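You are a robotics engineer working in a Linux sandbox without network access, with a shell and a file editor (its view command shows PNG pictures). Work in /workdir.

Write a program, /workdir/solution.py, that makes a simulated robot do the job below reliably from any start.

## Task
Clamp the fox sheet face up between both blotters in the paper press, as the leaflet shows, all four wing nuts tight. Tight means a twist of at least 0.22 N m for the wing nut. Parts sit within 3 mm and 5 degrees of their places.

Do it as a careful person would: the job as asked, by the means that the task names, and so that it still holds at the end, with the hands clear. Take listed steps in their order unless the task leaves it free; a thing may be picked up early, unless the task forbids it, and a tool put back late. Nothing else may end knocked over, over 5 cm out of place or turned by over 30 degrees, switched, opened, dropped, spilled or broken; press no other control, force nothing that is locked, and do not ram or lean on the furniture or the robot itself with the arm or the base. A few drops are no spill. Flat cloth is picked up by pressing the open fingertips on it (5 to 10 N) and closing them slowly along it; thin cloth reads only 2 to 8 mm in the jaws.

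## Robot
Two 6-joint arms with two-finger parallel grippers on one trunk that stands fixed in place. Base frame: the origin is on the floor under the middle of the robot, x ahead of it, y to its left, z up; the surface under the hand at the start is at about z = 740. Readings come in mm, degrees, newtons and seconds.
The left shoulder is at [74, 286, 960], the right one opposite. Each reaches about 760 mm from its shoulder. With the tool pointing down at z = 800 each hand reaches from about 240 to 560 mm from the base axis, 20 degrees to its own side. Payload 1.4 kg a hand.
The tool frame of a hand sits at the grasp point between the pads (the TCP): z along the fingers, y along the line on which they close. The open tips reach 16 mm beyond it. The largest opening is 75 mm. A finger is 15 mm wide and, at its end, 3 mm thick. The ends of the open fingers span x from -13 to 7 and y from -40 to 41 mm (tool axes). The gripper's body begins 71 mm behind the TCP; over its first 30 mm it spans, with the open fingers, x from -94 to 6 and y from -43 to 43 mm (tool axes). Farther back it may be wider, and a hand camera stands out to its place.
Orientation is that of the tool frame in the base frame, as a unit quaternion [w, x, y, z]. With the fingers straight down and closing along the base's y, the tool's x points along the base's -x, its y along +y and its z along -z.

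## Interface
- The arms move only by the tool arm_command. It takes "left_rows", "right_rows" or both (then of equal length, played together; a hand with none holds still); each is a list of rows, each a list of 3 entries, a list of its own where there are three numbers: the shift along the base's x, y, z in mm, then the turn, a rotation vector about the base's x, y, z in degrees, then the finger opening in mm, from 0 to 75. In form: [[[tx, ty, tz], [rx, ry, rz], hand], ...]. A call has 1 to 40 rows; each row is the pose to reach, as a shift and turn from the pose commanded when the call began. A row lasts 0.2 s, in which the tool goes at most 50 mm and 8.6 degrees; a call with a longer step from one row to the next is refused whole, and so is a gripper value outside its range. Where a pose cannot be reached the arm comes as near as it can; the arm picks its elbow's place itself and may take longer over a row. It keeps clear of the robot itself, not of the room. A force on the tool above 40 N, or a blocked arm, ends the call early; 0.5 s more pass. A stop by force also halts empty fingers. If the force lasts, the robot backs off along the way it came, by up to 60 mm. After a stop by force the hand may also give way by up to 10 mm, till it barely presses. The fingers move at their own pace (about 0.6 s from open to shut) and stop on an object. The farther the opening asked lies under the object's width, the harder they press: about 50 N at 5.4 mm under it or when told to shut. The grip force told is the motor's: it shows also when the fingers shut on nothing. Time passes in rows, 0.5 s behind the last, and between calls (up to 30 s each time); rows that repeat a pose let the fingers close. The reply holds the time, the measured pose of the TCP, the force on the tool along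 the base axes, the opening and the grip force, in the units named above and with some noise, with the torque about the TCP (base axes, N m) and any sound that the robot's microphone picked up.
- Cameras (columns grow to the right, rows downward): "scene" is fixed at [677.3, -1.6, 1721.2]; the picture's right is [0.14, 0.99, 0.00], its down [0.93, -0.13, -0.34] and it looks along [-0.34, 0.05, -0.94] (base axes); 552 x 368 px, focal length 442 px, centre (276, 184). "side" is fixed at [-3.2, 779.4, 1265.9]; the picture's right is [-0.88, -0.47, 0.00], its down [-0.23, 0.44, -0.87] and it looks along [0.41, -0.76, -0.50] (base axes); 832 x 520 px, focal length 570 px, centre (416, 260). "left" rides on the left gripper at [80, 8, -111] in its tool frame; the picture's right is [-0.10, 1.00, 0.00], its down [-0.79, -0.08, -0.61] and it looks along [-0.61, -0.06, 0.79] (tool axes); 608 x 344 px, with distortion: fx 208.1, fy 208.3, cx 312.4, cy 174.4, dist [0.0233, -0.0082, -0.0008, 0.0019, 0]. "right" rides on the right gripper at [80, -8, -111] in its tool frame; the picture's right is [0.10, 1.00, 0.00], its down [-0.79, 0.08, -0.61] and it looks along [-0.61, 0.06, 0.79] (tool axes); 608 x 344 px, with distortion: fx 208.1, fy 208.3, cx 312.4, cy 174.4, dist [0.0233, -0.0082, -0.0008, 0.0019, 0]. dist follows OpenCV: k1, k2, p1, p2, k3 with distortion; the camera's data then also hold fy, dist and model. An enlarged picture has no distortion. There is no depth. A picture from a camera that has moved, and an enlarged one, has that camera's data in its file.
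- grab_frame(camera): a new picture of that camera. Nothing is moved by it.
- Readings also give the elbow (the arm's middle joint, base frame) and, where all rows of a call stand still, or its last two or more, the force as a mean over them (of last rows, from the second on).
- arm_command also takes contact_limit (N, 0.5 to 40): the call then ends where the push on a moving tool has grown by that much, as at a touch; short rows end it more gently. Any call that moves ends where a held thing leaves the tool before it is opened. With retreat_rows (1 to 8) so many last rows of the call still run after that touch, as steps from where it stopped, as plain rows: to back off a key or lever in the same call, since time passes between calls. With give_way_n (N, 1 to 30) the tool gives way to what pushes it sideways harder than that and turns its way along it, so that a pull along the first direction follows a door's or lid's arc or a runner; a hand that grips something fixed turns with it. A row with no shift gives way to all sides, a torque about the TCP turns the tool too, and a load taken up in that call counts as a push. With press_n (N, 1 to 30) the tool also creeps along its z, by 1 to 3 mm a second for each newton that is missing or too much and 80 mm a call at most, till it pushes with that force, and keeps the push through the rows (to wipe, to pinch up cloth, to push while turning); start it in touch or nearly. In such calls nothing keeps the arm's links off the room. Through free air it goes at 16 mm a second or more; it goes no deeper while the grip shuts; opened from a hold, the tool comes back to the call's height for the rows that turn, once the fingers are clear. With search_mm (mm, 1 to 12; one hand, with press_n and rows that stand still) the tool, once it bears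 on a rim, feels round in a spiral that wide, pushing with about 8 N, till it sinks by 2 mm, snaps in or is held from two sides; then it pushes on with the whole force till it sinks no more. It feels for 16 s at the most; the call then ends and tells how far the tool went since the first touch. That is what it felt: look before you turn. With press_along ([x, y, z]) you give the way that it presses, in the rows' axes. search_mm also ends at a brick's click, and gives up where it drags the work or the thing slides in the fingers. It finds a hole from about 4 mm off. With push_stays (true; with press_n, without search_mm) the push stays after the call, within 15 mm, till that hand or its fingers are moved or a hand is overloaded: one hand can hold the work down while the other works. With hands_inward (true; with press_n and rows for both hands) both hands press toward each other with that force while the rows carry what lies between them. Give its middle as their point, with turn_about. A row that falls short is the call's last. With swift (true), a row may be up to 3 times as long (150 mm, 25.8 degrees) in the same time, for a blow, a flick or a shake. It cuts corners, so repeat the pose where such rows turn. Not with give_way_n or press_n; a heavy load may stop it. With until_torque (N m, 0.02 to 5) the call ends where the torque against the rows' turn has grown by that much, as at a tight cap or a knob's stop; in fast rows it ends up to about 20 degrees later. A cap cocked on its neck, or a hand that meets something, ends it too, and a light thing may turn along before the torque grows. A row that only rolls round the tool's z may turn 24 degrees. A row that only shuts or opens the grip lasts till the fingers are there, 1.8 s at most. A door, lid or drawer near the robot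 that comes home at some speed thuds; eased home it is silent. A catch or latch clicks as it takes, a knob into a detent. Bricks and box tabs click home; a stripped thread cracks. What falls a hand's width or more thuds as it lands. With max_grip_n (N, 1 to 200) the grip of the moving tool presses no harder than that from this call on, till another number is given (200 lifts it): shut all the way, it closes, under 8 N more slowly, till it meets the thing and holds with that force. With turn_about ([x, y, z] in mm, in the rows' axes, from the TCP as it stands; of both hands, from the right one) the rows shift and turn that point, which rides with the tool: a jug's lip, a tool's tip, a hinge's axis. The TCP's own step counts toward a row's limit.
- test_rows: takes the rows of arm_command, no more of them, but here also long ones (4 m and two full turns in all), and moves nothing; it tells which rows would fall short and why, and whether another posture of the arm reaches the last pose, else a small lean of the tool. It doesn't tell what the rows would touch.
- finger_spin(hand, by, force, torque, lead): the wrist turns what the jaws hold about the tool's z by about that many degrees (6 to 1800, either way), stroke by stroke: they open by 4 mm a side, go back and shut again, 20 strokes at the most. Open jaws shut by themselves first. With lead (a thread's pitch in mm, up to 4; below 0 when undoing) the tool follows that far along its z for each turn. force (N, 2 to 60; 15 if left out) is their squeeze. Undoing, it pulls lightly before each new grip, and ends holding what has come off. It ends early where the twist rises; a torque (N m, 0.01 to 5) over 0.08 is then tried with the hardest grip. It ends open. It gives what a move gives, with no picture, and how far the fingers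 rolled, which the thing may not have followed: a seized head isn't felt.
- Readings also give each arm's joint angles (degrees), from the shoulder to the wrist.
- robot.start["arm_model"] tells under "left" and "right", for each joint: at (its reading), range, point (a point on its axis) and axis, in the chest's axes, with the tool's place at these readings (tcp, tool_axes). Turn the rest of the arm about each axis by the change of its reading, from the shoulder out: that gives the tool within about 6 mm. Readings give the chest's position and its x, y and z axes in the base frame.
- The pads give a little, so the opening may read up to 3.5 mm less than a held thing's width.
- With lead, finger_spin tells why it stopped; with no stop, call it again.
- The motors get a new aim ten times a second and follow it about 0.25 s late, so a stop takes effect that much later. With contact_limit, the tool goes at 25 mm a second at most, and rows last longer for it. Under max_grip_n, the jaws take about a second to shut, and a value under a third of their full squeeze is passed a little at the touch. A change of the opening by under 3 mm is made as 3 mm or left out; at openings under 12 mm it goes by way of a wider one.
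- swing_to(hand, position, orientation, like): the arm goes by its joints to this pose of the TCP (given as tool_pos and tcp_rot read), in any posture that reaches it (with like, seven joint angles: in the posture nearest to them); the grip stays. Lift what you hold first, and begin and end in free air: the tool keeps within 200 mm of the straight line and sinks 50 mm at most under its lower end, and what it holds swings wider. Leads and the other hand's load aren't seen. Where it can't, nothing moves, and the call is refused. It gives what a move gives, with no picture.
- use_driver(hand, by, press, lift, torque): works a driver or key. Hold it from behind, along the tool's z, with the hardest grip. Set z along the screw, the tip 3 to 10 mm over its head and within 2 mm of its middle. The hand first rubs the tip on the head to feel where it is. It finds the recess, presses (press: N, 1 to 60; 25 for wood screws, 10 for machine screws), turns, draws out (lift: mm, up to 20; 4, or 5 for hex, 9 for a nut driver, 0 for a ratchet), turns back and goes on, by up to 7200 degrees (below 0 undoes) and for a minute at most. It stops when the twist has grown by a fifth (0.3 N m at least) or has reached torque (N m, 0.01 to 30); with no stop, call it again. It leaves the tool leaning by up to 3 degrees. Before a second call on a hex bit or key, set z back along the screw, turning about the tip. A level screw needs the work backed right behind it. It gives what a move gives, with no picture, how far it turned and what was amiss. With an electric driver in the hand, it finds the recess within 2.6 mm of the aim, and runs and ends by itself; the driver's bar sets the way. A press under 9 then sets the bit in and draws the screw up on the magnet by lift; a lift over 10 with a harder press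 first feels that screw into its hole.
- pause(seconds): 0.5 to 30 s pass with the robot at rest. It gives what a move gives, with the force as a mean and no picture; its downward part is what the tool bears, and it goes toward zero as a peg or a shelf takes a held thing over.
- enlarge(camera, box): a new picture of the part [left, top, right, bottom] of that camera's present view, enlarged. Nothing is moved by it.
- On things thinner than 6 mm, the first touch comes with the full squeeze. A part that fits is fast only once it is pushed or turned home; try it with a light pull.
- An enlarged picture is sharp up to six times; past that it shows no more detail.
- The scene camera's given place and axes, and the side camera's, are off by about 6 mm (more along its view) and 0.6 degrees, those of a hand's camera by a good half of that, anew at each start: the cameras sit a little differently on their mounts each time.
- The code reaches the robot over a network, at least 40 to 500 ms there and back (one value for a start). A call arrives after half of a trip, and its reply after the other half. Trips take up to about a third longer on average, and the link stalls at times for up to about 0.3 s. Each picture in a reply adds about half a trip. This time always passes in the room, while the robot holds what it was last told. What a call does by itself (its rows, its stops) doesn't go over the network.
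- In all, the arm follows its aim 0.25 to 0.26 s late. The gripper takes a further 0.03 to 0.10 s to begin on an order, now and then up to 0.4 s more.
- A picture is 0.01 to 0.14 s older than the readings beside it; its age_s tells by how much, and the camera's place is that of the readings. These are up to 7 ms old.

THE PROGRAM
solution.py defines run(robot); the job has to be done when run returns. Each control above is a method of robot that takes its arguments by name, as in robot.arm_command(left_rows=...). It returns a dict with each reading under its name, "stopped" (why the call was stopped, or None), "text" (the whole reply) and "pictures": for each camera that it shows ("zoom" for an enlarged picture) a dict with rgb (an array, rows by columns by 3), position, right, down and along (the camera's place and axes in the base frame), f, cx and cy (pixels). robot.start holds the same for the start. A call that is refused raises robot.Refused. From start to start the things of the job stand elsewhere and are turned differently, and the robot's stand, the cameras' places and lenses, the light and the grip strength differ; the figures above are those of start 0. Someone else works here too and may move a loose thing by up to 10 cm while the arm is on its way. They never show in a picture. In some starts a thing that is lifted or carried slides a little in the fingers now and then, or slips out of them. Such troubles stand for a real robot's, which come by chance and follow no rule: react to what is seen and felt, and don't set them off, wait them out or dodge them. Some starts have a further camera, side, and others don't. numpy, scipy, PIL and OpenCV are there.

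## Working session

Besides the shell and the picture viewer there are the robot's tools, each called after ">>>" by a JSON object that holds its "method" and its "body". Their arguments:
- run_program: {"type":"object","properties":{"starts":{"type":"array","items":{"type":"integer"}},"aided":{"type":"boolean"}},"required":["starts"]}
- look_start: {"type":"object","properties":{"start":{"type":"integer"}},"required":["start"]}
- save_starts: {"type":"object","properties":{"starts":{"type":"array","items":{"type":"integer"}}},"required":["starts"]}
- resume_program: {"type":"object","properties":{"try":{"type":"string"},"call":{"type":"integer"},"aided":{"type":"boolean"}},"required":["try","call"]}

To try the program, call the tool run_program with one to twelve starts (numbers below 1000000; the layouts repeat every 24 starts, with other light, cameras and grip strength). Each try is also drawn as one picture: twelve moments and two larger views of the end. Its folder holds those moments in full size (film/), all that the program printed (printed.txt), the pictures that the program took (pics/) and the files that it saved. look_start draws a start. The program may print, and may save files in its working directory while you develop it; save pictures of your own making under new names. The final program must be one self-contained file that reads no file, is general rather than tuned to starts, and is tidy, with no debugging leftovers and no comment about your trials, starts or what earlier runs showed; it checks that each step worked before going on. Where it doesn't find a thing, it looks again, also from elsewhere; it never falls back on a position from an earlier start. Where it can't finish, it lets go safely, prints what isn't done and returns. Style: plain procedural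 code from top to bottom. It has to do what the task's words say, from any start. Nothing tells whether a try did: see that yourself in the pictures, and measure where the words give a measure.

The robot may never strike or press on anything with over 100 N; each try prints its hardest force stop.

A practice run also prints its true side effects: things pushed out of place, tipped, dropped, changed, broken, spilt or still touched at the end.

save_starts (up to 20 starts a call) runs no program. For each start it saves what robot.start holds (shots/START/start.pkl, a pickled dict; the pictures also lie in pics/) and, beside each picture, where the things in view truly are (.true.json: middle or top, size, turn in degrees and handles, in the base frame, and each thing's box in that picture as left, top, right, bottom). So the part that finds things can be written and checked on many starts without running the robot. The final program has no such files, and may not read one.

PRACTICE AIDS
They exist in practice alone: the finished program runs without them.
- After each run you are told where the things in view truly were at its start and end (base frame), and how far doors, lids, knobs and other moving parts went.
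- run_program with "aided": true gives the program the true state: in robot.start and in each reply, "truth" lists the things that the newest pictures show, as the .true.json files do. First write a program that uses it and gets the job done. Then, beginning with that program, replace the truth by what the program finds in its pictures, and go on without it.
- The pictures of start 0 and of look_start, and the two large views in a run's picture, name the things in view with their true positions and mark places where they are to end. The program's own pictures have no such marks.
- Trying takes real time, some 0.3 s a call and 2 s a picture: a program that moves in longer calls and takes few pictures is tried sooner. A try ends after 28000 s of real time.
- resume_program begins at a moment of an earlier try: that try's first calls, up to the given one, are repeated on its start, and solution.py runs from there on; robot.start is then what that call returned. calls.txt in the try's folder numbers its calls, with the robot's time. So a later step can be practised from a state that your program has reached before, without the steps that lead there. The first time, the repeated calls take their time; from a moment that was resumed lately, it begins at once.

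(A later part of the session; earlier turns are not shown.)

```bash
cd /workdir && cat src/e_survey.py src/f_cal.py src/g_grip.py
```

```text
# ---------------------------------------------------------------- finding the things

MAP = np.stack(np.meshgrid(np.arange(180, 820, 2.0), np.arange(-600, 820, 2.0), indexing="ij"), -1)
# Where the sheets stand in their rack, in the order in which they are laid.
SLOTS = [(BLOTTER, 2, 67), (FOX, 49, 57.5), (BLOTTER, -48, 67)]


def new_part(kind, T, state="loose"):
    return SimpleNamespace(kind=kind, T=T, state=state, offset=np.zeros(3))


def box_of(part):
    return part.T @ flat(*part.kind.middle), part.kind.half


def stud_foot(i):
    return apply(job.base, STUDS[i])


def obstacles():
    """Boxes (pose, half sizes) round everything that the arms must keep clear of."""
    if not job.nuts and not job.washers:
        return {"unknown": (flat(750, 0, 750), (500, 1200, 130))}
    boxes = {"table": (job.board @ flat(200, 0, -58), (410, 1200, 50)),
             "board": (job.board @ flat(0, 0, -20), (*BOARD, 20)),
             "leaflet": (job.board @ pose(rot(Y, 31), [255, 60, 120]), (6, 270, 165)),
             "shirts": (job.board @ flat(100, -850, 40), (250, 380, 60)),
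             "base": (job.base @ flat(0, 0, -11), (*PRESS, 11)),
             "rack": (job.rack @ flat(0, 0, 14), (50, 70, 14))}
    for i, stud in enumerate(STUDS):
        boxes["stud%d" % i] = (job.base @ flat(*stud + STUD_HEIGHT / 2 * Z), (4, 4, STUD_HEIGHT / 2))
    if job.plate.state != "held":
        boxes["plate"] = (job.plate.T @ flat(0, 0, PLATE_THICK / 2), (*PRESS, PLATE_THICK / 2))
        boxes["handle"] = (job.plate.T @ flat(0, 0, HANDLE_TOP / 2), (*HANDLE, HANDLE_TOP / 2))
    for part in job.sheets + job.washers + job.nuts:
        if part.state != "held":
            boxes[name_of(part)] = box_of(part)
    return boxes


def name_of(part):
    return "handle" if part is job.plate else "part%d" % id(part)


def map_points(z):
    return np.dstack([MAP, np.full(MAP.shape[:2], z)])


def top_down(view, z):
    """The view drawn as a map of the level z, and which of the map's cells it shows."""
    return sample(view.image, project(view, map_points(z))), in_sight(view, map_points(z))


def masked_mean(values, mask, kernel):
    total, weight = (cv2.filter2D(a.astype("f4"), -1, kernel.astype("f4"), borderType=cv2.BORDER_CONSTANT)
                     for a in (values * mask, mask))
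    return total / np.maximum(weight, 0.5 * kernel.sum())


def peaks(score, apart, count):
    """Map cells of the highest scores, at least so many mm apart."""
    score, cells = score.copy(), []
    for _ in range(count):
        cell = np.unravel_index(score.argmax(), score.shape)
        if score[cell] > 0:
            cells.append(cell)
        score[np.linalg.norm(MAP - MAP[cell], axis=2) < apart] = 0
    return cells


def rectangles(evidence, half, z, yaws, allowed, count):
    """Poses of the rectangles that best match a map of evidence for (1) and against (-1) them."""
    reach = 2 * int(np.hypot(*half) / 2) + 20
    offsets = np.stack(np.meshgrid(*[np.arange(-reach, reach + 1, 2.0)] * 2, indexing="ij"), -1)
    scores = []
    for yaw in yaws:
        beyond = (np.abs(offsets @ rot(Z, yaw)[:2, :2]) - half).max(-1)
        kernel = np.where(beyond < 0, 1, -1.0 * (beyond < 18)).astype("f4")
        scores.append(cv2.filter2D(evidence.astype("f4"), -1, kernel, borderType=cv2.BORDER_CONSTANT))
    scores = np.array(scores)
    return [flat(*MAP[cell], z, yaws[scores[:, cell[0], cell[1]].argmax()])
            for cell in peaks(scores.max(0) * allowed, 150, count)]


def over_board(points, margin):
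    return (np.abs(apply(inv(job.board), points)[..., :2]) < np.add(BOARD, margin)).all(-1)


def find_board(view):
    image, shown = top_down(view, BOARD_Z)
    bare = shown & (woody(image) < 0.2) & (bluish(image) < 0.2) & (image[..., 1] > 30)
    near = (np.abs(MAP - [490, 100]) < [200, 350]).all(-1)
    table, board = np.percentile(greenness(image)[bare & near], [15, 85])
    evidence = (2 * ramp(greenness(image), table, board) - 1) * bare
    boards = rectangles(evidence, BOARD, BOARD_Z, np.arange(-8, 8.1, 1), near, 1)
    if not boards:
        raise Trouble("the drawing board was not found")
    rim = [along_sides(corners(BOARD), 40) + (green_inside,)]
    job.board = fit(view, boards[0], rim, [10, 10, 0.01, 0.01, 0.01, 2], [6, 4, 2])[0]


def wooden_rectangles(view):
    image, shown = top_down(view, 762)
    evidence = (2 * woody(image) - 1) * shown * (apply(inv(job.board), map_points(762))[..., 0] > -BOARD[0] - 25)
    return rectangles(evidence, PRESS, 762, np.arange(0, 180, 5), over_board(map_points(762), 60), 3)


def whole_board(margin):
    return apply(job.board, corners(np.add(BOARD, margin)))


def locate_base(view, guess, reach):
    return locate(view, BASE, swivelled(guess, (0, -4, 4)), reach, [30, 30, 30, 5, 5, 5])


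def locate_plate(view, guess, reach):
    return locate(view, PLATE, swivelled(guess, (0, -4, 4)), reach, [30, 30, 4, 3, 3, 5])


def find_boards(view, look):
    """Tells the press base from the plate among the wooden rectangles; returns their poses or None."""
    base, plate = None, None
    for T in wooden_rectangles(view):
        close = look(apply(T, corners(PRESS)), 25)
        as_base, base_fit = locate_base(close, levelled(T, BASE_Z), 20)
        as_plate, plate_fit = locate_plate(close, levelled(T, BOARD_Z), 20) if base_fit < 0.6 else (None, 0)
        show("board", close, T[:3, 3], base_fit, plate_fit)  # DEV
        if base_fit >= 0.6 and base is None:
            base = as_base
        if plate_fit > 0.55 and plate is None:
            plate = as_plate
        if base is not None and plate is not None:
            break
    return base, plate


def slot_pose(rack, index):
    kind, y, z = SLOTS[index]
    return rack @ pose(rot(X, 2 if kind is FOX else -2) @ np.c_[-X, Z, Y], [0, y, z])


def find_rack(view, look):
    """Finds the rack by the blotters that stand in it; returns its pose or None."""
    standing = [i for i in (0, 2) if job.sheets[i].state == "racked"]
    blotters = make_kind([apply(slot_pose(np.eye(4), i), BLOTTER.body[0]) for i in standing], bluish, blue_inside, 5)
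    image, shown = top_down(view, 830)
    allowed = shown & over_board(map_points(830), 30) & (box_distance(job.base, (*PRESS, 99), map_points(830)) > 30)
    for cell in peaks(cv2.GaussianBlur((bluish(image) * allowed).astype("f4"), (0, 0), 20), 100, 2):
        guesses = [flat(*MAP[cell], BOARD_Z, yaw) @ flat(*-blotters.middle * [1, 1, 0]) for yaw in range(-24, 25, 4)]
        close = look(apply(guesses[6], np.vstack(blotters.body)), 45)
        rack, found = locate(close, blotters, guesses, 45, [30, 30, 2, 1, 1, 5])
        show("rack", close, rack[:3, 3], heading(rack[:3, 0]), found)  # DEV
        if found > 0.35:
            return levelled(rack, BOARD_Z)
    return None


def hidden_by_things(view, z):
    """Which cells of the map of the level z are covered by the large things or hidden behind them."""
    bodies = [apply(job.base, BASE.body[0]), apply(job.plate.T, PLATE.body[0]), apply(job.rack, block((70, 70), 0, 28))]
    bodies += [apply(sheet.T, sheet.kind.body[0]) for sheet in job.sheets if sheet.state == "racked"]
    mask = np.zeros(view.image.shape[:2], "u1")
    for body in bodies + view.screens:
        if apply(inv(view.T), body)[:, 2].min() > 20:
            cv2.fillConvexPoly(mask, cv2.convexHull(project(view, body).astype("i4")), 1)
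    return sample(mask.astype("f4"), project(view, map_points(z))) > 0.1


def resting_poses(kind, x, y):
    """The ways in which a nut or a washer can lie at this place, and how far a fit may leave them."""
    level = BOARD_Z if over_board([x, y, BOARD_Z], 0) else TABLE_Z
    if kind is NUT:
        upright = [flat(x, y, level, yaw) for yaw in range(0, 180, 15)]
        lying = [flat(x, y, level + 8, yaw) @ pose(rot(X, -90), -10 * Y) for yaw in range(0, 360, 15)]
        return upright + lying, [20, 20, 1.5, 4, 4, 15]
    beyond = np.abs(apply(inv(job.board), [x, y, BOARD_Z])[:2]) - BOARD
    if abs(beyond.max()) > 14:
        return [flat(x, y, level + 4)], [20, 20, 1.5, 2, 2, 1]
    poses = [flat(x, y, BOARD_Z + 4), flat(x, y, TABLE_Z + 4)]
    for axis in np.flatnonzero(beyond > -14):
        downhill = job.board[:3, axis] * np.sign(([x, y, BOARD_Z] - job.board[:3, 3]) @ job.board[:3, axis])
        poses += [pose(rot(np.cross(Z, downhill), tilt), [x, y, BOARD_Z + 1.5]) for tilt in (22, 40)]
    return poses, [20, 20, 1.5, 10, 10, 10]


def find_small(view, look, kind, wanted):
    """The loose nuts or washers that the view shows, each confirmed by a closer look."""
    image, shown = top_down(view, 754)
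    shown &= ~hidden_by_things(view, 754)
    radius = np.hypot(*np.mgrid[-30:31:2, -30:31:2])
    inner = 10 if kind is WASHER else 14
    values = kind.likeness(image)
    score = (masked_mean(values, shown, radius < inner)
             - masked_mean(values, shown, (radius > inner + 4) & (radius < inner + 12)))
    if kind is WASHER:
        score *= 1 - ramp(cv2.blur(brassy(image).astype("f4"), (9, 9)), 0.05, 0.2)
    local = apply(inv(job.board), map_points(754))
    allowed = shown & over_board(map_points(754), 100) & (np.abs(local[..., 0]) < BOARD[0] + 22)
    parts = []
    for cell in peaks((score - 0.08) * allowed, 20, wanted + 4):
        guesses, spread = resting_poses(kind, *MAP[cell])
        close = look([*MAP[cell], 754], 35)
        T, found = locate(close, kind, guesses, 14, spread, 4)
        show("small", close, MAP[cell], score[cell], T[:3, 3], tilt_of(T), found)  # DEV
        if found > 0.55 and all(np.linalg.norm(T[:3, 3] - part.T[:3, 3]) > 12 for part in parts):
            parts.append(new_part(kind, T))
        if len(parts) == wanted:
            break
    return parts


def survey():
    """The first look round: sets the world's level by the press base and finds all the things."""
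    find_board(scene_view(map_points(BOARD_Z)[::30, ::30], 0))
    base, _ = find_boards(scene_view(whole_board(60), 0), scene_view)
    if base is None:
        raise Trouble("the press base was not found")
    job.base = levelled(base, BASE_Z)
    job.scene_pose = job.base @ inv(base) @ job.scene_pose
    view = scene_view(whole_board(100), 0)
    find_board(view)
    job.plate = new_part(PLATE, find_boards(view, scene_view)[1])
    job.sheets = [new_part(kind, None, "racked") for kind, _, _ in SLOTS]
    job.rack = find_rack(view, scene_view)
    for i, sheet in enumerate(job.sheets):
        sheet.T = slot_pose(job.rack, i)
    job.washers = find_small(view, scene_view, WASHER, 4)
    job.nuts = find_small(view, scene_view, NUT, 4)


# ---------------------------------------------------------------- calibration

def finger_edges():
    """The outlines of the fully open fingers as the hand's camera sees them."""
    rim = np.array([[5, 17.8, -35], [5.5, 7.45, -11.4], [5.5, 2.55, 15.5], [5.5, 0, 15.5],
                    [-5.8, -0.2, 16], [-30, 0.5, -11]]) + 37.5 * Y
    P, D = along_sides(rim, 7, closed=False)
    return [(P, D, dark_inside), (P * [1, -1, 1], D * [-1, 1, -1], dark_inside)]


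def calibration_poses(arm):
    """A few widely different postures from which the hand's camera sees the press base."""
    options = []
    for distance in (240, 310, 380, 450):
        for yaw, lean, sway in itertools.product(range(-150, 151, 25), (-15, 5, 25), (-30, -15, 0, 15, 30)):
            R = rot(X, sway) @ pointing_down(yaw, lean)
            sight = R @ [-0.45, 0, 0.89]
            T = pose(R, job.base[:3, 3] - distance * sight - R @ arm.mount[:3, 3])
            q, room = joints_for(arm, T)
            if sight[2] < -0.58 and room > 4 and clearance(arm_balls(arm, q, 75)) > 45:
                options.append((q, T))
        if distance > 300 and len(options) > 20:
            break
    if len(options) < 5:
        raise Trouble("the %s hand cannot look at the press base" % arm.name)
    scale = np.array([1, 1, 1, 1.5, 1.5, 0.6])
    chosen = [min(options, key=lambda o: o[0][5])]
    while len(chosen) < 5:
        chosen.append(max(options, key=lambda o: min(np.linalg.norm((o[0] - c[0]) * scale) for c in chosen)))
    return sorted(chosen, key=lambda o: o[0][5])


def solve_errors(arm, sightings, mounts):
    """Fits the arm's errors to where its camera truly was, and to where that sees the fingertips."""
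    tips = np.median([apply(inv(M), [0, 0, 10]) for M in mounts], axis=0) if mounts else None

    def misses(errors):
        arm.errors = errors
        mount = camera_mount(arm)
        terms = [between(true_pose(arm, q, play), camera @ inv(mount)) / ([0.8] * 3 + [0.15] * 3)
                 for q, play, camera in sightings]
        if mounts:
            terms.append((apply(mount, tips) - [0, 0, 10]) / 0.05)
        return np.concatenate(terms + [errors / ERROR_SPREAD])

    result = least_squares(misses, arm.errors, x_scale=ERROR_SPREAD, loss="soft_l1", f_scale=3, ftol=1e-4)
    arm.errors = result.x
    log("cal", arm.name, len(sightings), len(mounts), result.x, "rms", np.sqrt(np.mean(result.fun ** 2)))  # DEV


def calibrate(arm):
    sightings, mounts = [], []
    fingertips = [[6, 45, 16], [6, -45, 16], [6, 55, -30], [6, -55, -30]]
    for q, T in calibration_poses(arm):
        travel(arm, T if joints_for(arm, T)[1] > 0 else true_pose(arm, q), 75)
        note(job.robot.pause(seconds=0.5))
        view = hand_view(arm, np.vstack([apply(job.base, corners(PRESS)), apply(tool_pose(arm), fingertips)]), 15)
        seen, found = locate_base(view, job.base, 55)
        show("cal", view, found)  # DEV
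        if found > 0.5:
            sightings.append((arm.q, arm.play, job.base @ inv(seen) @ view.T))
        view.T, view.screens = arm.mount, []
        seen, found = fit(view, np.eye(4), finger_edges(), [6, 6, 6, 0.3, 0.3, 0.3], [16, 10, 6, 3, 2])
        log("tips", between(np.eye(4), seen), found)  # DEV
        if found > 0.7:
            mounts.append(inv(seen) @ arm.mount)
        if len(sightings) == 1:
            solve_errors(arm, sightings, mounts)
    if len(sightings) < 3 or not mounts:
        raise Trouble("the %s hand's camera could not be calibrated" % arm.name)
    solve_errors(arm, sightings, mounts)


# ---------------------------------------------------------------- taking and holding

TIP_CORNERS = np.array([[6.0, 0, 17], [-5.5, 0, 17]])
# Widths of the parts where they are gripped, and the opening with which the fingers come.
HUB, WINGS, WASHER_WIDTH = (16, 30), (39.5, 54), (22, 36)


def tips_round(point, R, level):
    """The tool pose with the very ends of the fingers round the point and down on the level."""
    T = pose(R, point - R @ [0.3 + 4 * -R[2, 0], 0, 13])
    return shifted(T, (level - apply(T, TIP_CORNERS)[:, 2].min()) * Z)


def can_reach(arm, T, opening, skip, load=None, lift=45):
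    """Whether the hand fits at T, and above it, with the fingers' ends allowed on the surface."""
    q, room = joints_for(arm, T)
    if room < 1 or joints_for(arm, shifted(T, lift * Z))[1] < 0:
        return False
    balls = arm_balls(arm, q, opening, load)
    ends = np.linalg.norm(balls[:, :3] - apply(T, 17 * Z), axis=1) < opening / 2 + 22
    floors = ("table", "board", "base", "plate")
    return (clearance(balls[~ends], skip) > 5 and clearance(balls[ends], tuple(skip) + floors) > 1.5
            and clearance(balls[ends] + [0, 0, 6, 0], skip) > 1.5)


def look_at(arm, part, spread, reach=18, guesses=None):
    """Finds a loose part anew with the hand's camera."""
    view = hand_view(arm, apply(part.T, np.vstack(part.kind.body)), reach + 4)
    T, found = locate(view, part.kind, guesses or [part.T], reach, spread)
    show("look", view, between(part.T, T), found)  # DEV
    if found < 0.5:
        raise Trouble("a part is not where it was seen")
    part.T = T


def rise(arm, height, speed=15):
    return glide(arm, shifted(tool_pose(arm), height * Z), speed=speed)


def push(arm, shift, speed=4):
    """Shifts the commanded pose, whatever the tool meets: the soft arm then presses or drags."""
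    count = int(np.linalg.norm(shift) / speed) + 1
    return checked(send(arm, [shifted(arm.command, shift * (i + 1) / count) for i in range(count)]))


def bear_down(arm, T, depth=4):
    """Goes straight to T and on downward until the soft arm rests lightly on what is there."""
    checked(glide(arm, T, shifted(T, -depth * Z), speed=7))
    for _ in range(4):
        before = tool_pose(arm)[2, 3]
        if before > T[2, 3] - depth + 3.5 and arm.force[2] > 2.5:
            return
        push(arm, -3 * Z)
        log("bear", tool_pose(arm)[2, 3] - T[2, 3], arm.force)  # DEV
        if before - tool_pose(arm)[2, 3] < 0.6:
            return


def take_hold(arm, part, width, slack=3.5):
    """Shuts the fingers on a part and notes how it lies in the hand."""
    gap = fingers(arm, 0)
    log("gap", gap, width)  # DEV
    if not width - slack - 1 < gap < width + 1.5:
        raise Trouble("the fingers did not close on the part as they should")
    arm.held, arm.hold, part.state = part, inv(tool_pose(arm)) @ part.T, "held"
    carry(arm, arm.hold)


def carry(arm, hold):
    half = arm.held.kind.half
    step = max(8, half.max() / 4)
    points = box_points(np.maximum(half - 3, 0), step) + arm.held.kind.middle
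    arm.hold, arm.load = hold, np.c_[apply(hold, points), np.full(len(points), 3.0)]


def let_go(arm, opening, state="loose"):
    fingers(arm, opening)
    if arm.held:
        arm.held.T, arm.held.state = tool_pose(arm) @ arm.hold, state
    arm.held = arm.hold = arm.load = None


def check_hold(arm, view=None):
    """Measures how the small part in the hand lies now."""
    part, tool = arm.held, tool_pose(arm)
    view = view or hand_view(arm, apply(tool @ arm.hold, np.vstack(part.kind.body)), 10)
    own = SimpleNamespace(**{**vars(view), "T": inv(tool) @ view.T,
                             "screens": [apply(inv(tool), body) for body in view.screens]})
    rule = edge_of_held(part.kind)
    hold, found = locate(own, rule, [arm.hold], 6, [4, 1, 2, 2, 8, 5])
    show("hold", own, hold[:3, 3], between(arm.hold, hold), found)  # DEV
    if found < 0.4:
        raise Trouble("the part is no longer in the hand as it was")
    carry(arm, hold)


def edge_of_held(kind):
    return kind


def pick_small(arm, part, grasp, size):
    """Picks up a nut or a washer; grasp(pose of the part) gives the tool pose to take it with."""
    width, opening = size
    spread = resting_poses(part.kind, *part.T[:2, 3])[1]
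    travel(arm, shifted(grasp(part.T), 42 * Z), opening)
    look_at(arm, part, spread)
    above = shifted(grasp(part.T), (part.kind.half[2] * 2 + 4) * Z)
    checked(glide(arm, above))
    settle(arm, above, 1.5)
    look_at(arm, part, spread, 6)
    T = grasp(part.T)
    bear_down(arm, T)
    log("down", between(T, tool_pose(arm)), arm.force)  # DEV
    take_hold(arm, part, width)
    checked(rise(arm, 30))
    check_hold(arm)
```

```bash
cd /workdir && cat src/h_sheets.py; cat build.py; cat tab.py; python3 tab.py 0 24
```

```text
# ---------------------------------------------------------------- sheets

SHEET_OPENING, SHEET_BITE, SLIDING_OPENING = 26, 28, 30


def stack_height(count):
    return sum(2 * sheet.kind.half[2] for sheet in job.sheets[:count])


def sheet_places(index):
    """The poses that the sheet may have on the base; a blotter may lie either way up."""
    kind = job.sheets[index].kind
    return [job.base @ flat(0, 0, stack_height(index) + kind.half[2], yaw) @ pose(rot(Y, flip), 0 * Z)
            for yaw in (0, 180) for flip in ((0,) if kind is FOX else (0, 180))]


def propped(place, kind, tilt):
    """The sheet with its far edge at its place and its held edge raised."""
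    return turned(place, apply(place, -kind.half[1] * Y), unit(np.cross(place[:3, 1], Z)), tilt)


def sheet_grip(kind, side, lean):
    """The tool in the sheet's axes, holding the middle of its top edge."""
    R = np.c_[side * X, side * Z, -Y] @ rot(Y, -lean)
    return pose(R, (kind.half[1] - SHEET_BITE) * Y - R @ (16 * Z))


def easing_down(place, kind, hold, tilt):
    """The opening, and the tool poses, in which the lower finger lets the sheet's edge sink and leaves it."""
    R = (propped(place, kind, tilt) @ inv(hold))[:3, :3]
    width, back, up_finger = 2 * kind.half[1], place[:3, 1], propped(place, kind, tilt)[:3, 1]
    last = np.degrees((9 + 12 * up_finger[2]) / width)
    opening = min(74, 2 * width * np.sin(np.radians(tilt - last - 2)))
    first = tilt - np.degrees(np.arcsin(opening / 2 / width))
    tip = [0, -np.sign(R[2, 1]) * opening / 2, 16]
    bite = kind.half[1] - apply(inv(hold), 16 * Z)[1]
    edges = [(apply(propped(place, kind, a), kind.half[1] * Y), depth)
             for a, depth in zip(np.linspace(first, last, 4), np.linspace(bite - 6, 12, 4))]
    poses = [pose(R, edge - depth * up_finger - R @ tip) for edge, depth in edges[1:]]
    return opening, poses + [shifted(poses[-1], 22 * back), shifted(poses[-1], 22 * back + 30 * Z)]


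def plan_sheet(index):
    """The arm, grip, place and tilt that lay this sheet at the flattest, with room to spare."""
    sheet, options = job.sheets[index], []
    skip = [name_of(other) for other in job.sheets[:index + 1]]
    for arm, side, lean in itertools.product(job.arms, (1, -1), (-12, 0, 12, 24, 36)):
        grip = sheet_grip(sheet.kind, side, lean)
        taking = [sheet.T @ grip, shifted(sheet.T @ grip, 50 * Z)]
        room = min(joints_for(arm, T)[1] for T in taking)
        if room < 2 or not posture_ok(arm, taking[0], SHEET_OPENING, 6, skip):
            continue
        for place in sheet_places(index):
            for tilt in range(24, 70, 4):
                held = propped(place, sheet.kind, tilt) @ grip
                opening, poses = easing_down(place, sheet.kind, inv(grip), tilt)
                least = min([room] + [joints_for(arm, T)[1] for T in [held, shifted(held, 30 * Z)] + poses])
                if (least > 2 and posture_ok(arm, held, 4, 8, skip)
                        and all(posture_ok(arm, T, opening, 8, skip + ["base"]) for T in poses[2:])):
                    options.append((min(least, 8) - abs(lean) / 6 - tilt - 4 * arm.side, arm, grip, place, tilt))
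                    break
    if not options:
        raise Trouble("no hand can bring the sheet to the press")
    return max(options, key=lambda o: o[0])[1:]


def take_sheet(arm, sheet, grip):
    above = shifted(sheet.T @ grip, 45 * Z)
    beside = shifted(above, 55 * sheet.T[:3, 2])
    travel(arm, beside if posture_ok(arm, beside, SHEET_OPENING, 10) else above, SHEET_OPENING)
    view = hand_view(arm, apply(sheet.T, sheet.kind.body[0]), 15)
    view.screens.append(apply(sheet.T, block((56, 18), 0, 12) - (sheet.kind.half[1] - 9) * Y))
    guesses = [shifted(sheet.T, aside * sheet.T[:3, 2]) for aside in (0, 5, -5, 10, -10)]
    T, found = best_fit(view, sheet.kind, guesses, 5, [6, 6, 2, 1, 0.7, 3])
    show("sheet", view, between(sheet.T, T), found)  # DEV
    if found < 0.4:
        raise Trouble("a sheet is not where it was seen")
    sheet.T = T
    checked(glide(arm, shifted(T @ grip, 30 * Z)))
    settle(arm, shifted(T @ grip, 30 * Z), 2)
    checked(glide(arm, T @ grip, speed=10))
    settle(arm, T @ grip, 1.2)
    take_hold(arm, sheet, 2 * sheet.kind.half[2])
    checked(rise(arm, 50, 12))


def see_held_sheet(arm):
    """Measures how the sheet lies in the hand; along its line of sight the camera tells little."""
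    sheet, expected = arm.held, tool_pose(arm) @ arm.hold
    view = scene_view(apply(expected, sheet.kind.body[0]), 25)
    guesses = [expected @ flat(0, slid, 0) for slid in (0, -8, -16)]
    T, found = best_fit(view, sheet.kind, guesses, 6, [5, 5, 0.02, 1, 1, 3])
    show("held", view, between(expected, T), found)  # DEV
    if found < 0.45:
        raise Trouble("the sheet is not in the hand as it was")
    sight = unit(T[:3, 3] - view.T[:3, 3])
    off_plane = (T[:3, 3] - expected[:3, 3]) @ expected[:3, 2]
    carry(arm, inv(tool_pose(arm)) @ shifted(T, -0.7 * sight * off_plane / (sight @ expected[:3, 2])))


def lay_sheet(arm, place, tilt):
    """Holds the sheet's far edge just over its line, lets the near edge down and draws the finger out."""
    sheet = arm.held
    wanted = propped(place, sheet.kind, tilt)
    travel(arm, shifted(wanted, 30 * Z) @ inv(arm.hold))
    see_held_sheet(arm)
    T = shifted(wanted, 11 * Z) @ inv(arm.hold)
    checked(glide(arm, T, speed=10))
    settle(arm, T, 1.2, 3)
    see_held_sheet(arm)
    checked(glide(arm, shifted(wanted, 2.5 * Z) @ inv(arm.hold), speed=4))
    log("touch", between(wanted, tool_pose(arm) @ arm.hold), arm.force)  # DEV
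    opening, poses = easing_down(place, sheet.kind, arm.hold, tilt)
    let_go(arm, opening, "laid")
    sheet.T = place
    checked(glide(arm, *poses, speed=10))
    park(arm)


def sheet_offset(index, reach):
    """How far a laid sheet is from its place, in the base's axes: shift in x and y, and turn.

    Blue on blue shows no edge, so the upper blotter is told by where it juts over the lower one.
    """
    sheet = job.sheets[index]
    level = job.base @ flat(0, 0, stack_height(index + 1) - sheet.kind.half[2])
    view = scene_view(apply(level, corners(sheet.kind.half)), 35)
    P, D = along_sides(corners(sheet.kind.half), 30)
    shown = in_sight(view, apply(level, P)) & uncovered(view.T[:3, 3], apply(level, P), view.screens, 4)
    rule, span = blue_outside if sheet.kind is FOX else blue_inside, reach * pixels_per_mm(view, level)
    spots, _, strength = find_edges(view, level @ flat(*sheet.offset[:2], 0, sheet.offset[2]), P, D, rule, span)
    normals = np.cross(D, Z)
    jut = ((apply(inv(level), back_project(view, spots, level[2, 3])) - P) * normals).sum(1)
    levers = np.c_[normals[:, :2], np.radians(np.cross(P, normals)[:, 2])]
    beneath = job.sheets[0].offset * (index == 2)
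    least = levers @ beneath if index == 2 else -99
    best = sheet.offset
    for step, count in ((1, reach), (0.15, 8)):
        shifts = np.arange(-count, count + 1) * step
        trials = best + np.array(list(itertools.product(shifts, shifts, np.arange(-8, 9) * step * 0.6)))
        misses = (np.maximum(trials @ levers.T, least) - jut) / (0.6 + step)
        score = np.exp(-misses ** 2 / 2) @ (strength * shown) / max(shown.sum(), 40)
        best = trials[np.argmax(score - 0.002 * np.linalg.norm(trials - beneath, axis=1))]
    job.last_fit = view, spots, strength * shown, strength * shown * (np.abs(np.maximum(levers @ best, least) - jut) < 1)  # DEV
    show("laid", view, index, best, score.max())  # DEV
    if score.max() < 0.3:
        raise Trouble("a sheet is not on the base")
    sheet.offset, sheet.T = best, level @ flat(*best[:2], 0, best[2])
    return best


def sliding_pose(index):
    """The arm and the tool pose that put both open fingertips on a laid sheet, beside what covers it."""
    sheet, options = job.sheets[index], []
    covered = index == 0 and job.sheets[1].state == "laid"
    top = job.base @ flat(*sheet.offset[:2], stack_height(index + 1), sheet.offset[2])
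    for arm, lean in itertools.product(job.arms, (0, 8, 16, 24)):
        for yaw in range(0, 360, 90 if covered else 20):
            R = pointing_down(heading(top[:3, 0]) + yaw, lean * covered or 10 * covered)
            spot = apply(top, -covered * rot(Z, yaw)[:, 0] * (sheet.kind.half - 4))
            if not covered:
                R = rot(np.cross(unit((spot - arm.root) * [1, 1, 0]), Z), lean) @ R
            T = pose(R, spot - R @ (TIP_CORNERS[0] if covered else TIP_CORNERS.mean(0)))
            tips = apply(T, np.vstack([TIP_CORNERS + side * (SLIDING_OPENING / 2 + 3) * Y for side in (1, -1)]))
            T[2, 3] += spot[2] - tips[:, 2].min()
            if can_reach(arm, T, SLIDING_OPENING, [name_of(s) for s in job.sheets if s.state == "laid"], lift=25):
                options.append((min(joints_for(arm, T)[1], 12) - abs(lean - 12) / 4 - 40 * abs(R[2, 1]), arm, T))
    if not options:
        raise Trouble("no hand can reach a sheet that is out of place")
    return max(options, key=lambda o: o[0])[1:]


def slide_sheet(index):
    """Presses the fingertips on a sheet and draws it to its place, watching it with the fixed camera."""
    arm, T = sliding_pose(index)
    log("slide with", arm.name, T[:3, 2], T[:3, 0])  # DEV
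    travel(arm, shifted(T, 18 * Z), SLIDING_OPENING)
    bear_down(arm, T, 2)
    before = None
    for _ in range(16):
        offset = sheet_offset(index, 7)
        log("slide", between(T, tool_pose(arm)), arm.force)  # DEV
        distance = np.hypot(*offset[:2])
        if distance < 0.8 and abs(offset[2]) < 2:
            break
        stuck = before is None or np.linalg.norm(offset - before) < 0.5
        step = np.clip(distance, 2.5, 5) if stuck else np.clip(0.8 * distance, 0.8, 5)
        turn = turned(arm.command, job.sheets[index].T[:3, 3], Z, -np.clip(offset[2], -2, 2) * (abs(offset[2]) > 1))
        checked(send(arm, [shifted(turn, -job.base[:3, :2] @ offset[:2] * step / max(distance, 0.8))]))
        before = offset
    checked(send(arm, [shifted(forward(arm, arm.q), -4 * Z)]))
    checked(rise(arm, 25, 8))
    park(arm)


def true_up(index):
    """Measures a laid sheet and slides it to its place where that is needed."""
    for tolerance in (1.5, 1.8, 2.2, 2.2):
        offset = sheet_offset(index, 24)
        if np.hypot(*offset[:2]) < tolerance and abs(offset[2]) < 2.5:
            return
        slide_sheet(index)
        rel("blotter", "fox sheet")  # DEV
    if np.hypot(*sheet_offset(index, 10)[:2]) > 3:
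        raise Trouble("a sheet could not be brought to its place")


def stack_sheets():
    for index, sheet in enumerate(job.sheets):
        arm, grip, place, tilt = plan_sheet(index)
        log("PLAN", arm.name, tilt, grip[:3, 2])  # DEV
        take_sheet(arm, sheet, grip)
        lay_sheet(arm, place, tilt)
        rel("blotter", "fox sheet"); snapshot("laid%d" % index)  # DEV
        if index == 1:
            true_up(0)
        true_up(index)
        if index == 1:
            sheet_offset(0, 10)


import sys,glob,re
# usage: build.py [final | experiment file]
mode=sys.argv[1] if len(sys.argv)>1 else 'dev'
parts=sorted(glob.glob('/workdir/src/[a-z]_*.py'))
s=''.join(open(p).read() for p in parts)
if mode=='final':
    s=''.join(l for l in s.splitlines(True) if not l.rstrip().endswith('# DEV')).rstrip()+'\n'
else:
    s+=open('/workdir/src/dev.py').read()
    open('/workdir/lib.py','w').write(s)
    if mode!='dev': s+=open(mode).read()
open('/workdir/solution.py','w').write(s)
compile(s,'solution.py','exec')
import json,pickle,sys
for s in range(int(sys.argv[1]),int(sys.argv[2])):
    T={}
    for c in ['scene','side','left','right']:
        try: t=json.load(open(f'shots/{s}/pics/000_{c}.true.json'))['things']
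        except: continue
        for x in t: T[(x['name'],tuple(x['centre']))]=x
    st=pickle.load(open(f'shots/{s}/start.pkl','rb'))
    o=f'{s} {len(st["pictures"])}'
    last=''
    for k,x in sorted(T.items()):
        if x['name'] in('blotter','folded shirt','press drawing board','sheet holder'): continue
        n={'fox sheet':'F','press base':'B','press plate':'P','spacer washer':'W','wing nut':'N'}.get(x['name'],x['name'])
        if n!=last: o+=' | '+n
        last=n
        c=x['centre']
        o+=f" {c[0]:.0f},{c[1]:.0f}"+(f"@{x['yaw']:.0f}" if n in 'BP' or x['tilt']==90 else '')+(f"/t{x['tilt']}" if x['tilt'] and n!='F' else '')
    print(o)
0 4 | F 483,-111 | B 503,34@-87 | P 469,273@-3 | W 281,168 295,432 344,22 349,74 | N 326,-246 326,-184 326,-122 342,-73@87/t90
1 4 | F 533,-11 | B 508,200@-90 | P 523,455@-90 | W 334,592 375,382 394,600/t37 474,327 | N 370,0@20/t90 376,-84 376,40 387,-160@90/t90
2 4 | F 533,-11 | B 508,200@-90 | P 539,542@0 | W 332,544 341,211 355,321 375,427 | N 369,-100@14/t90 376,-146 376,-22 377,20@148/t90
3 4 | F 583,-61 | B 558,150@-90 | P 597,409@-86 | W 374,273/t40 381,188 384,523 536,539 | N 426,-196 426,-10 438,-86@70/t90 441,-143@-55/t90
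4 4 | F 533,-61 | B 508,150@-90 | P 533,407@83 | W 324,164/t40 339,289 377,518 608,272 | N 376,-196 376,-134 376,-72 376,-10
5 4 | F 583,-11 | B 560,167@-91 | P 584,480@-96 | W 385,338 392,230 393,550 422,598/t46 | N 426,-146 426,-84 426,-22 426,40
6 4 | F 533,-211 | B 508,0@-90 | P 523,255@-90 | W 344,128 360,392 440,132 504,379 | N 376,-346 376,-284 376,-222 394,-150@-165/t90
7 4 | F 533,-111 | B 508,100@-90 | P 523,355@-90 | W 324,112/t44 345,413 374,312 440,502/t30 | N 364,-240@-21/t90 365,-194@-120/t90 376,-122 376,-60
8 4 | F 583,-11 | B 558,200@-90 | P 573,455@-90 | W 382,441 395,281 413,586 489,329 | N 405,55@138/t90 412,-34@92/t90 426,-146 426,-84
9 4 | F 533,-111 | B 508,100@-90 | P 523,355@-90 | W 322,489/t33 341,387 358,223 415,476 | N 376,-246 376,-184 376,-122 376,-60
10 4 | F 583,-11 | B 558,200@-90 | P 507,597@-2/t4 | W 372,381/t33 372,491/t31 407,242 435,426 | N 425,49@-112/t90 426,-146 426,-84 426,-22
11 4 | F 483,-211 | B 458,0@-90 | P 470,355@163 | W 273,106/t38 274,48/t42 340,150 497,171 | N 320,-295@-64/t90 326,-346 326,-222 326,-160
12 4 | F 483,-11 | leaflet 740,233 | B 458,200@-90 | P 478,549@30 | W 282,570 311,481 422,333 532,332 | N 326,-84 326,-22 326,40 333,-152@136/t90
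13 4 | F 483,-111 | B 458,100@-90 | P 473,355@-90 | W 275,499/t32 285,427 306,54 474,229 | N 326,-246 326,-184 337,-82@178/t90 343,-129@-36/t90
14 4 | F 533,-211 | B 508,0@-90 | P 549,335@-2 | W 329,111 371,316 392,127 446,125 | N 354,-243@154/t90 376,-346 376,-284 376,-160
15 4 | F 533,-161 | B 508,50@-90 | P 523,305@-90 | W 335,438 370,173 415,430 477,173 | N 376,-234 376,-172 376,-110 384,-306@-57/t90
16 4 | F 483,-161 | B 458,50@-90 | P 510,300@3 | W 273,221/t36 286,394 311,273 320,448/t41 | N 326,-296 326,-234 326,-172 326,-110
17 4 | F 533,-111 | B 508,100@-90 | P 523,355@-90 | W 332,363 370,222 463,485 529,234 | N 367,-174@-5/t90 376,-246 376,-60 389,-133@-134/t90
18 4 | F 533,-61 | B 508,150@-90 | P 523,405@-90 | W 324,220/t40 342,367 393,529 503,537 | N 376,-196 376,-134 376,-72 378,5@72/t90
19 4 | F 483,-161 | B 458,50@-90 | P 519,295@2 | W 275,193/t43 303,426 341,184 386,428 | N 312,-315@-179/t90 326,-234 326,-172 326,-110
20 4 | F 483,-161 | B 466,19@-89 | P 481,369@-177 | W 274,245/t38 326,214 447,212 493,209 | N 309,-216@-65/t90 326,-172 326,-110 327,-280@-84/t90
21 4 | F 583,-161 | B 558,50@-90 | P 540,258@92 | W 396,437 397,74 469,449/t39 530,449/t44 | N 425,-189@91/t90 426,-296 426,-234 426,-110
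22 4 | F 483,-61 | B 433,144@179 | P 498,431@-170 | W 274,388/t40 300,223 325,481 351,336 | N 326,-180@-162/t90 326,-134 326,-72 334,-38@-6/t90
23 4 | F 583,-61 | B 532,166@75 | P 573,405@-90 | W 392,496 405,366 417,419 461,531 | N 426,-134 426,-72 426,-10 442,-212@35/t90
```

>>> {"method": "run_program", "body": {"starts": [0,8,22,14], "aided": true}}

```text
start 0: the program crashed; ended at 144 s after 102 calls; force stops 0; side effects: press blotter1 is still touched; picture: runs/024_start0/film.png
truly, at the start (base frame, mm): press base middle [503.0, 34.0, 776.0], turned -87.0 degrees; blotter middle [483.0, -158.0, 815.0], turned 90.0 degrees; fox sheet middle [483.0, -111.0, 805.0], turned -90.0 degrees; blotter middle [483.0, -208.0, 815.0], turned 90.0 degrees; press plate middle [469.0, 273.0, 767.0], turned -3.0 degrees; spacer washer middle [349.0, 74.0, 752.0], turned 48.0 degrees; spacer washer middle [344.0, 22.0, 752.0], turned -143.0 degrees; spacer washer middle [281.0, 168.0, 752.0], turned 123.0 degrees; spacer washer middle [295.0, 432.0, 752.0], turned 133.0 degrees; wing nut middle [342.0, -73.0, 756.0], turned 87.0 degrees; wing nut middle [326.0, -122.0, 758.0], turned 175.0 degrees; wing nut middle [326.0, -184.0, 758.0], turned -170.0 degrees; wing nut middle [326.0, -246.0, 758.0], turned -155.0 degrees; press drawing board middle [438.0, 100.0, 744.0], turned -90.0 degrees; sheet holder middle [483.0, -160.0, 762.0], turned -90.0 degrees
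truly, at the end (base frame, mm): press base middle [503.0, 34.0, 776.0], turned -87.0 degrees; blotter middle [502.0, 35.0, 771.0], turned -85.0 degrees; fox sheet middle [483.0, -112.0, 805.0], turned -90.0 degrees; blotter middle [483.0, -208.0, 815.0], turned 90.0 degrees; press plate middle [469.0, 273.0, 767.0], turned -3.0 degrees; spacer washer middle [349.0, 74.0, 752.0], turned 48.0 degrees; spacer washer middle [344.0, 22.0, 752.0], turned -143.0 degrees; spacer washer middle [281.0, 168.0, 752.0], turned 123.0 degrees; spacer washer middle [295.0, 432.0, 752.0], turned 133.0 degrees; wing nut middle [342.0, -75.0, 756.0], turned 87.0 degrees; wing nut middle [326.0, -122.0, 758.0], turned 175.0 degrees; wing nut middle [326.0, -184.0, 758.0], turned -170.0 degrees; wing nut middle [326.0, -246.0, 758.0], turned -155.0 degrees; press drawing board middle [438.0, 100.0, 744.0], turned -90.0 degrees; sheet holder middle [483.0, -160.0, 762.0], turned -90.0 degrees; leaflet middle [749.0, 77.0, 873.0], turned -93.0 degrees
Traceback (most recent call last):
  File "solution.py", line 1535, in run
    stack_sheets()
    ~~~~~~~~~~~~^^
  File "solution.py", line 1450, in stack_sheets
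    true_up(index)
    ~~~~~~~^^^^^^^
  File "solution.py", line 1435, in true_up
    slide_sheet(index)
    ~~~~~~~~~~~^^^^^^^
  File "solution.py", line 1425, in slide_sheet
    checked(rise(arm, 25, 8))
            ~~~~^^^^^^^^^^^^
  File "solution.py", line 1152, in rise
    return glide(arm, shifted(tool_pose(arm), height * Z), speed=speed)
  File "solution.py", line 430, in glide
    return send(arm, joint_rows(arm, glide_route(arm, poses), speed), opening, **options)
                                     ~~~~~~~~~~~^^^^^^^^^^^^
  File "solution.py", line 422, in glide_route
    goal = goal_joints(arm, twisted(here, d * (i + 1) / count))
  File "solution.py", line 377, in goal_joints
    raise Trouble("out of the %s arm's reach" % arm.name)
<run_path>.Trouble: out of the left arm's reach

start 8: the program crashed; ended at 233 s after 228 calls; force stops 0; side effects: none; picture: runs/024_start8/film.png
truly, at the start (base frame, mm): press base middle [558.0, 200.0, 776.0], turned -90.0 degrees; blotter middle [583.0, -58.0, 815.0], turned 90.0 degrees; fox sheet middle [583.0, -11.0, 805.0], turned -90.0 degrees; blotter middle [583.0, -108.0, 815.0], turned 90.0 degrees; press plate middle [573.0, 455.0, 767.0], turned -90.0 degrees; spacer washer middle [413.0, 586.0, 752.0], turned -165.0 degrees; spacer washer middle [395.0, 281.0, 752.0], turned 165.0 degrees; spacer washer middle [489.0, 329.0, 752.0], turned 115.0 degrees; spacer washer middle [382.0, 441.0, 752.0], turned 9.0 degrees; wing nut middle [405.0, 55.0, 756.0], turned 138.0 degrees; wing nut middle [412.0, -34.0, 756.0], turned 92.0 degrees; wing nut middle [426.0, -84.0, 758.0], turned -170.0 degrees; wing nut middle [426.0, -146.0, 758.0], turned -155.0 degrees; folded shirt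 middle [503.0, -544.0, 771.0], turned -89.0 degrees; folded shirt middle [513.0, -540.0, 750.0], turned -91.0 degrees; press drawing board middle [538.0, 200.0, 744.0], turned -90.0 degrees
truly, at the end (base frame, mm): press base middle [558.0, 200.0, 776.0], turned -90.0 degrees; blotter middle [558.0, 200.0, 771.0], turned -88.0 degrees; fox sheet middle [575.0, 233.0, 772.0], turned -110.0 degrees; blotter middle [583.0, -109.0, 815.0], turned 90.0 degrees; press plate middle [573.0, 455.0, 767.0], turned -90.0 degrees; spacer washer middle [413.0, 586.0, 752.0], turned -165.0 degrees; spacer washer middle [395.0, 281.0, 752.0], turned 165.0 degrees; spacer washer middle [489.0, 329.0, 752.0], turned 115.0 degrees; spacer washer middle [382.0, 441.0, 752.0], turned 9.0 degrees; wing nut middle [407.0, 54.0, 756.0], turned 138.0 degrees; wing nut middle [412.0, -36.0, 756.0], turned 92.0 degrees; wing nut middle [426.0, -84.0, 758.0], turned -170.0 degrees; wing nut middle [426.0, -146.0, 758.0], turned -155.0 degrees
Traceback (most recent call last):
  File "solution.py", line 1535, in run
    stack_sheets()
    ~~~~~~~~~~~~^^
  File "solution.py", line 1450, in stack_sheets
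    true_up(index)
    ~~~~~~~^^^^^^^
  File "solution.py", line 1432, in true_up
    offset = sheet_offset(index, 24)
  File "solution.py", line 1380, in sheet_offset
    raise Trouble("a sheet is not on the base")
<run_path>.Trouble: a sheet is not on the base

start 22: the program crashed; ended at 153 s after 116 calls; force stops 0; side effects: none; picture: runs/024_start22/film.png
truly, at the start (base frame, mm): press base middle [433.0, 144.0, 776.0], turned 179.0 degrees; blotter middle [483.0, -108.0, 815.0], turned 90.0 degrees; fox sheet middle [483.0, -61.0, 805.0], turned -90.0 degrees; blotter middle [483.0, -158.0, 815.0], turned 90.0 degrees; press plate middle [498.0, 431.0, 767.0], turned -170.0 degrees; spacer washer middle [325.0, 481.0, 752.0], turned -121.0 degrees; spacer washer middle [351.0, 336.0, 752.0], turned 56.0 degrees; spacer washer middle [300.0, 223.0, 752.0], turned -87.0 degrees; spacer washer middle [274.0, 388.0, 750.0], turned 90.0 degrees; wing nut middle [334.0, -38.0, 756.0], turned -6.0 degrees; wing nut middle [326.0, -72.0, 758.0], turned 175.0 degrees; wing nut middle [326.0, -134.0, 758.0], turned -170.0 degrees; wing nut middle [326.0, -180.0, 756.0], turned -162.0 degrees; press drawing board middle [438.0, 150.0, 744.0], turned -90.0 degrees; folded shirt middle [403.0, -595.0, 771.0], turned -89.0 degrees; folded shirt middle [413.0, -590.0, 750.0], turned -91.0 degrees
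truly, at the end (base frame, mm): press base middle [433.0, 144.0, 776.0], turned 179.0 degrees; blotter middle [433.0, 144.0, 771.0], turned -179.0 degrees; fox sheet middle [434.0, 144.0, 772.0], turned 179.0 degrees; blotter middle [484.0, -160.0, 815.0], turned -80.0 degrees; press plate middle [498.0, 431.0, 767.0], turned -170.0 degrees; spacer washer middle [325.0, 481.0, 752.0], turned -121.0 degrees; spacer washer middle [351.0, 336.0, 752.0], turned 56.0 degrees; spacer washer middle [300.0, 223.0, 752.0], turned -87.0 degrees; spacer washer middle [274.0, 388.0, 750.0], turned 90.0 degrees; wing nut middle [337.0, -39.0, 756.0], turned -6.0 degrees; wing nut middle [326.0, -72.0, 758.0], turned 175.0 degrees; wing nut middle [326.0, -134.0, 758.0], turned -170.0 degrees; wing nut middle [328.0, -179.0, 756.0], turned -163.0 degrees; sheet holder middle [483.0, -110.0, 762.0], turned -89.0 degrees; press drawing board middle [438.0, 150.0, 744.0], turned -90.0 degrees; leaflet middle [732.0, 150.0, 873.0], turned -90.0 degrees
Traceback (most recent call last):
  File "solution.py", line 1535, in run
    stack_sheets()
    ~~~~~~~~~~~~^^
  File "solution.py", line 1445, in stack_sheets
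    take_sheet(arm, sheet, grip)
    ~~~~~~~~~~^^^^^^^^^^^^^^^^^^
  File "solution.py", line 1310, in take_sheet
    raise Trouble("a sheet is not where it was seen")
<run_path>.Trouble: a sheet is not where it was seen

start 14: the program crashed; ended at 98 s after 69 calls; force stops 0; side effects: none; picture: runs/024_start14/film.png
truly, at the start (base frame, mm): press base middle [508.0, 0.0, 776.0], turned -90.0 degrees; blotter middle [533.0, -258.0, 815.0], turned 90.0 degrees; fox sheet middle [533.0, -211.0, 805.0], turned -90.0 degrees; blotter middle [533.0, -308.0, 815.0], turned 90.0 degrees; press plate middle [549.0, 335.0, 767.0], turned -2.0 degrees; spacer washer middle [329.0, 111.0, 752.0], turned -10.0 degrees; spacer washer middle [392.0, 127.0, 752.0], turned -15.0 degrees; spacer washer middle [446.0, 125.0, 752.0], turned 70.0 degrees; spacer washer middle [371.0, 316.0, 752.0], turned -23.0 degrees; wing nut middle [376.0, -160.0, 758.0], turned 160.0 degrees; wing nut middle [354.0, -243.0, 756.0], turned 154.0 degrees; wing nut middle [376.0, -284.0, 758.0], turned -170.0 degrees; wing nut middle [376.0, -346.0, 758.0], turned -155.0 degrees; sheet holder middle [533.0, -260.0, 762.0], turned -90.0 degrees; press drawing board middle [488.0, 0.0, 744.0], turned -90.0 degrees
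truly, at the end (base frame, mm): press base middle [508.0, 0.0, 776.0], turned -90.0 degrees; blotter middle [532.0, -269.0, 815.0], turned 84.0 degrees; fox sheet middle [531.0, -221.0, 805.0], turned -89.0 degrees; blotter middle [533.0, -319.0, 815.0], turned -54.0 degrees; press plate middle [549.0, 335.0, 767.0], turned -2.0 degrees; spacer washer middle [329.0, 111.0, 752.0], turned -10.0 degrees; spacer washer middle [392.0, 127.0, 752.0], turned -15.0 degrees; spacer washer middle [446.0, 125.0, 752.0], turned 70.0 degrees; spacer washer middle [371.0, 316.0, 752.0], turned -23.0 degrees; wing nut middle [376.0, -160.0, 758.0], turned 160.0 degrees; wing nut middle [356.0, -244.0, 756.0], turned 154.0 degrees; wing nut middle [376.0, -284.0, 758.0], turned -170.0 degrees; wing nut middle [376.0, -346.0, 758.0], turned -155.0 degrees; press drawing board middle [488.0, 0.0, 744.0], turned -90.0 degrees; sheet holder middle [532.0, -269.0, 762.0], turned -89.0 degrees; leaflet middle [783.0, 116.0, 873.0], turned -93.0 degrees
Traceback (most recent call last):
  File "solution.py", line 1535, in run
    stack_sheets()
    ~~~~~~~~~~~~^^
  File "solution.py", line 1446, in stack_sheets
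    lay_sheet(arm, place, tilt)
    ~~~~~~~~~^^^^^^^^^^^^^^^^^^
  File "solution.py", line 1339, in lay_sheet
    see_held_sheet(arm)
    ~~~~~~~~~~~~~~^^^^^
  File "solution.py", line 1328, in see_held_sheet
    raise Trouble("the sheet is not in the hand as it was")
<run_path>.Trouble: the sheet is not in the hand as it was
```

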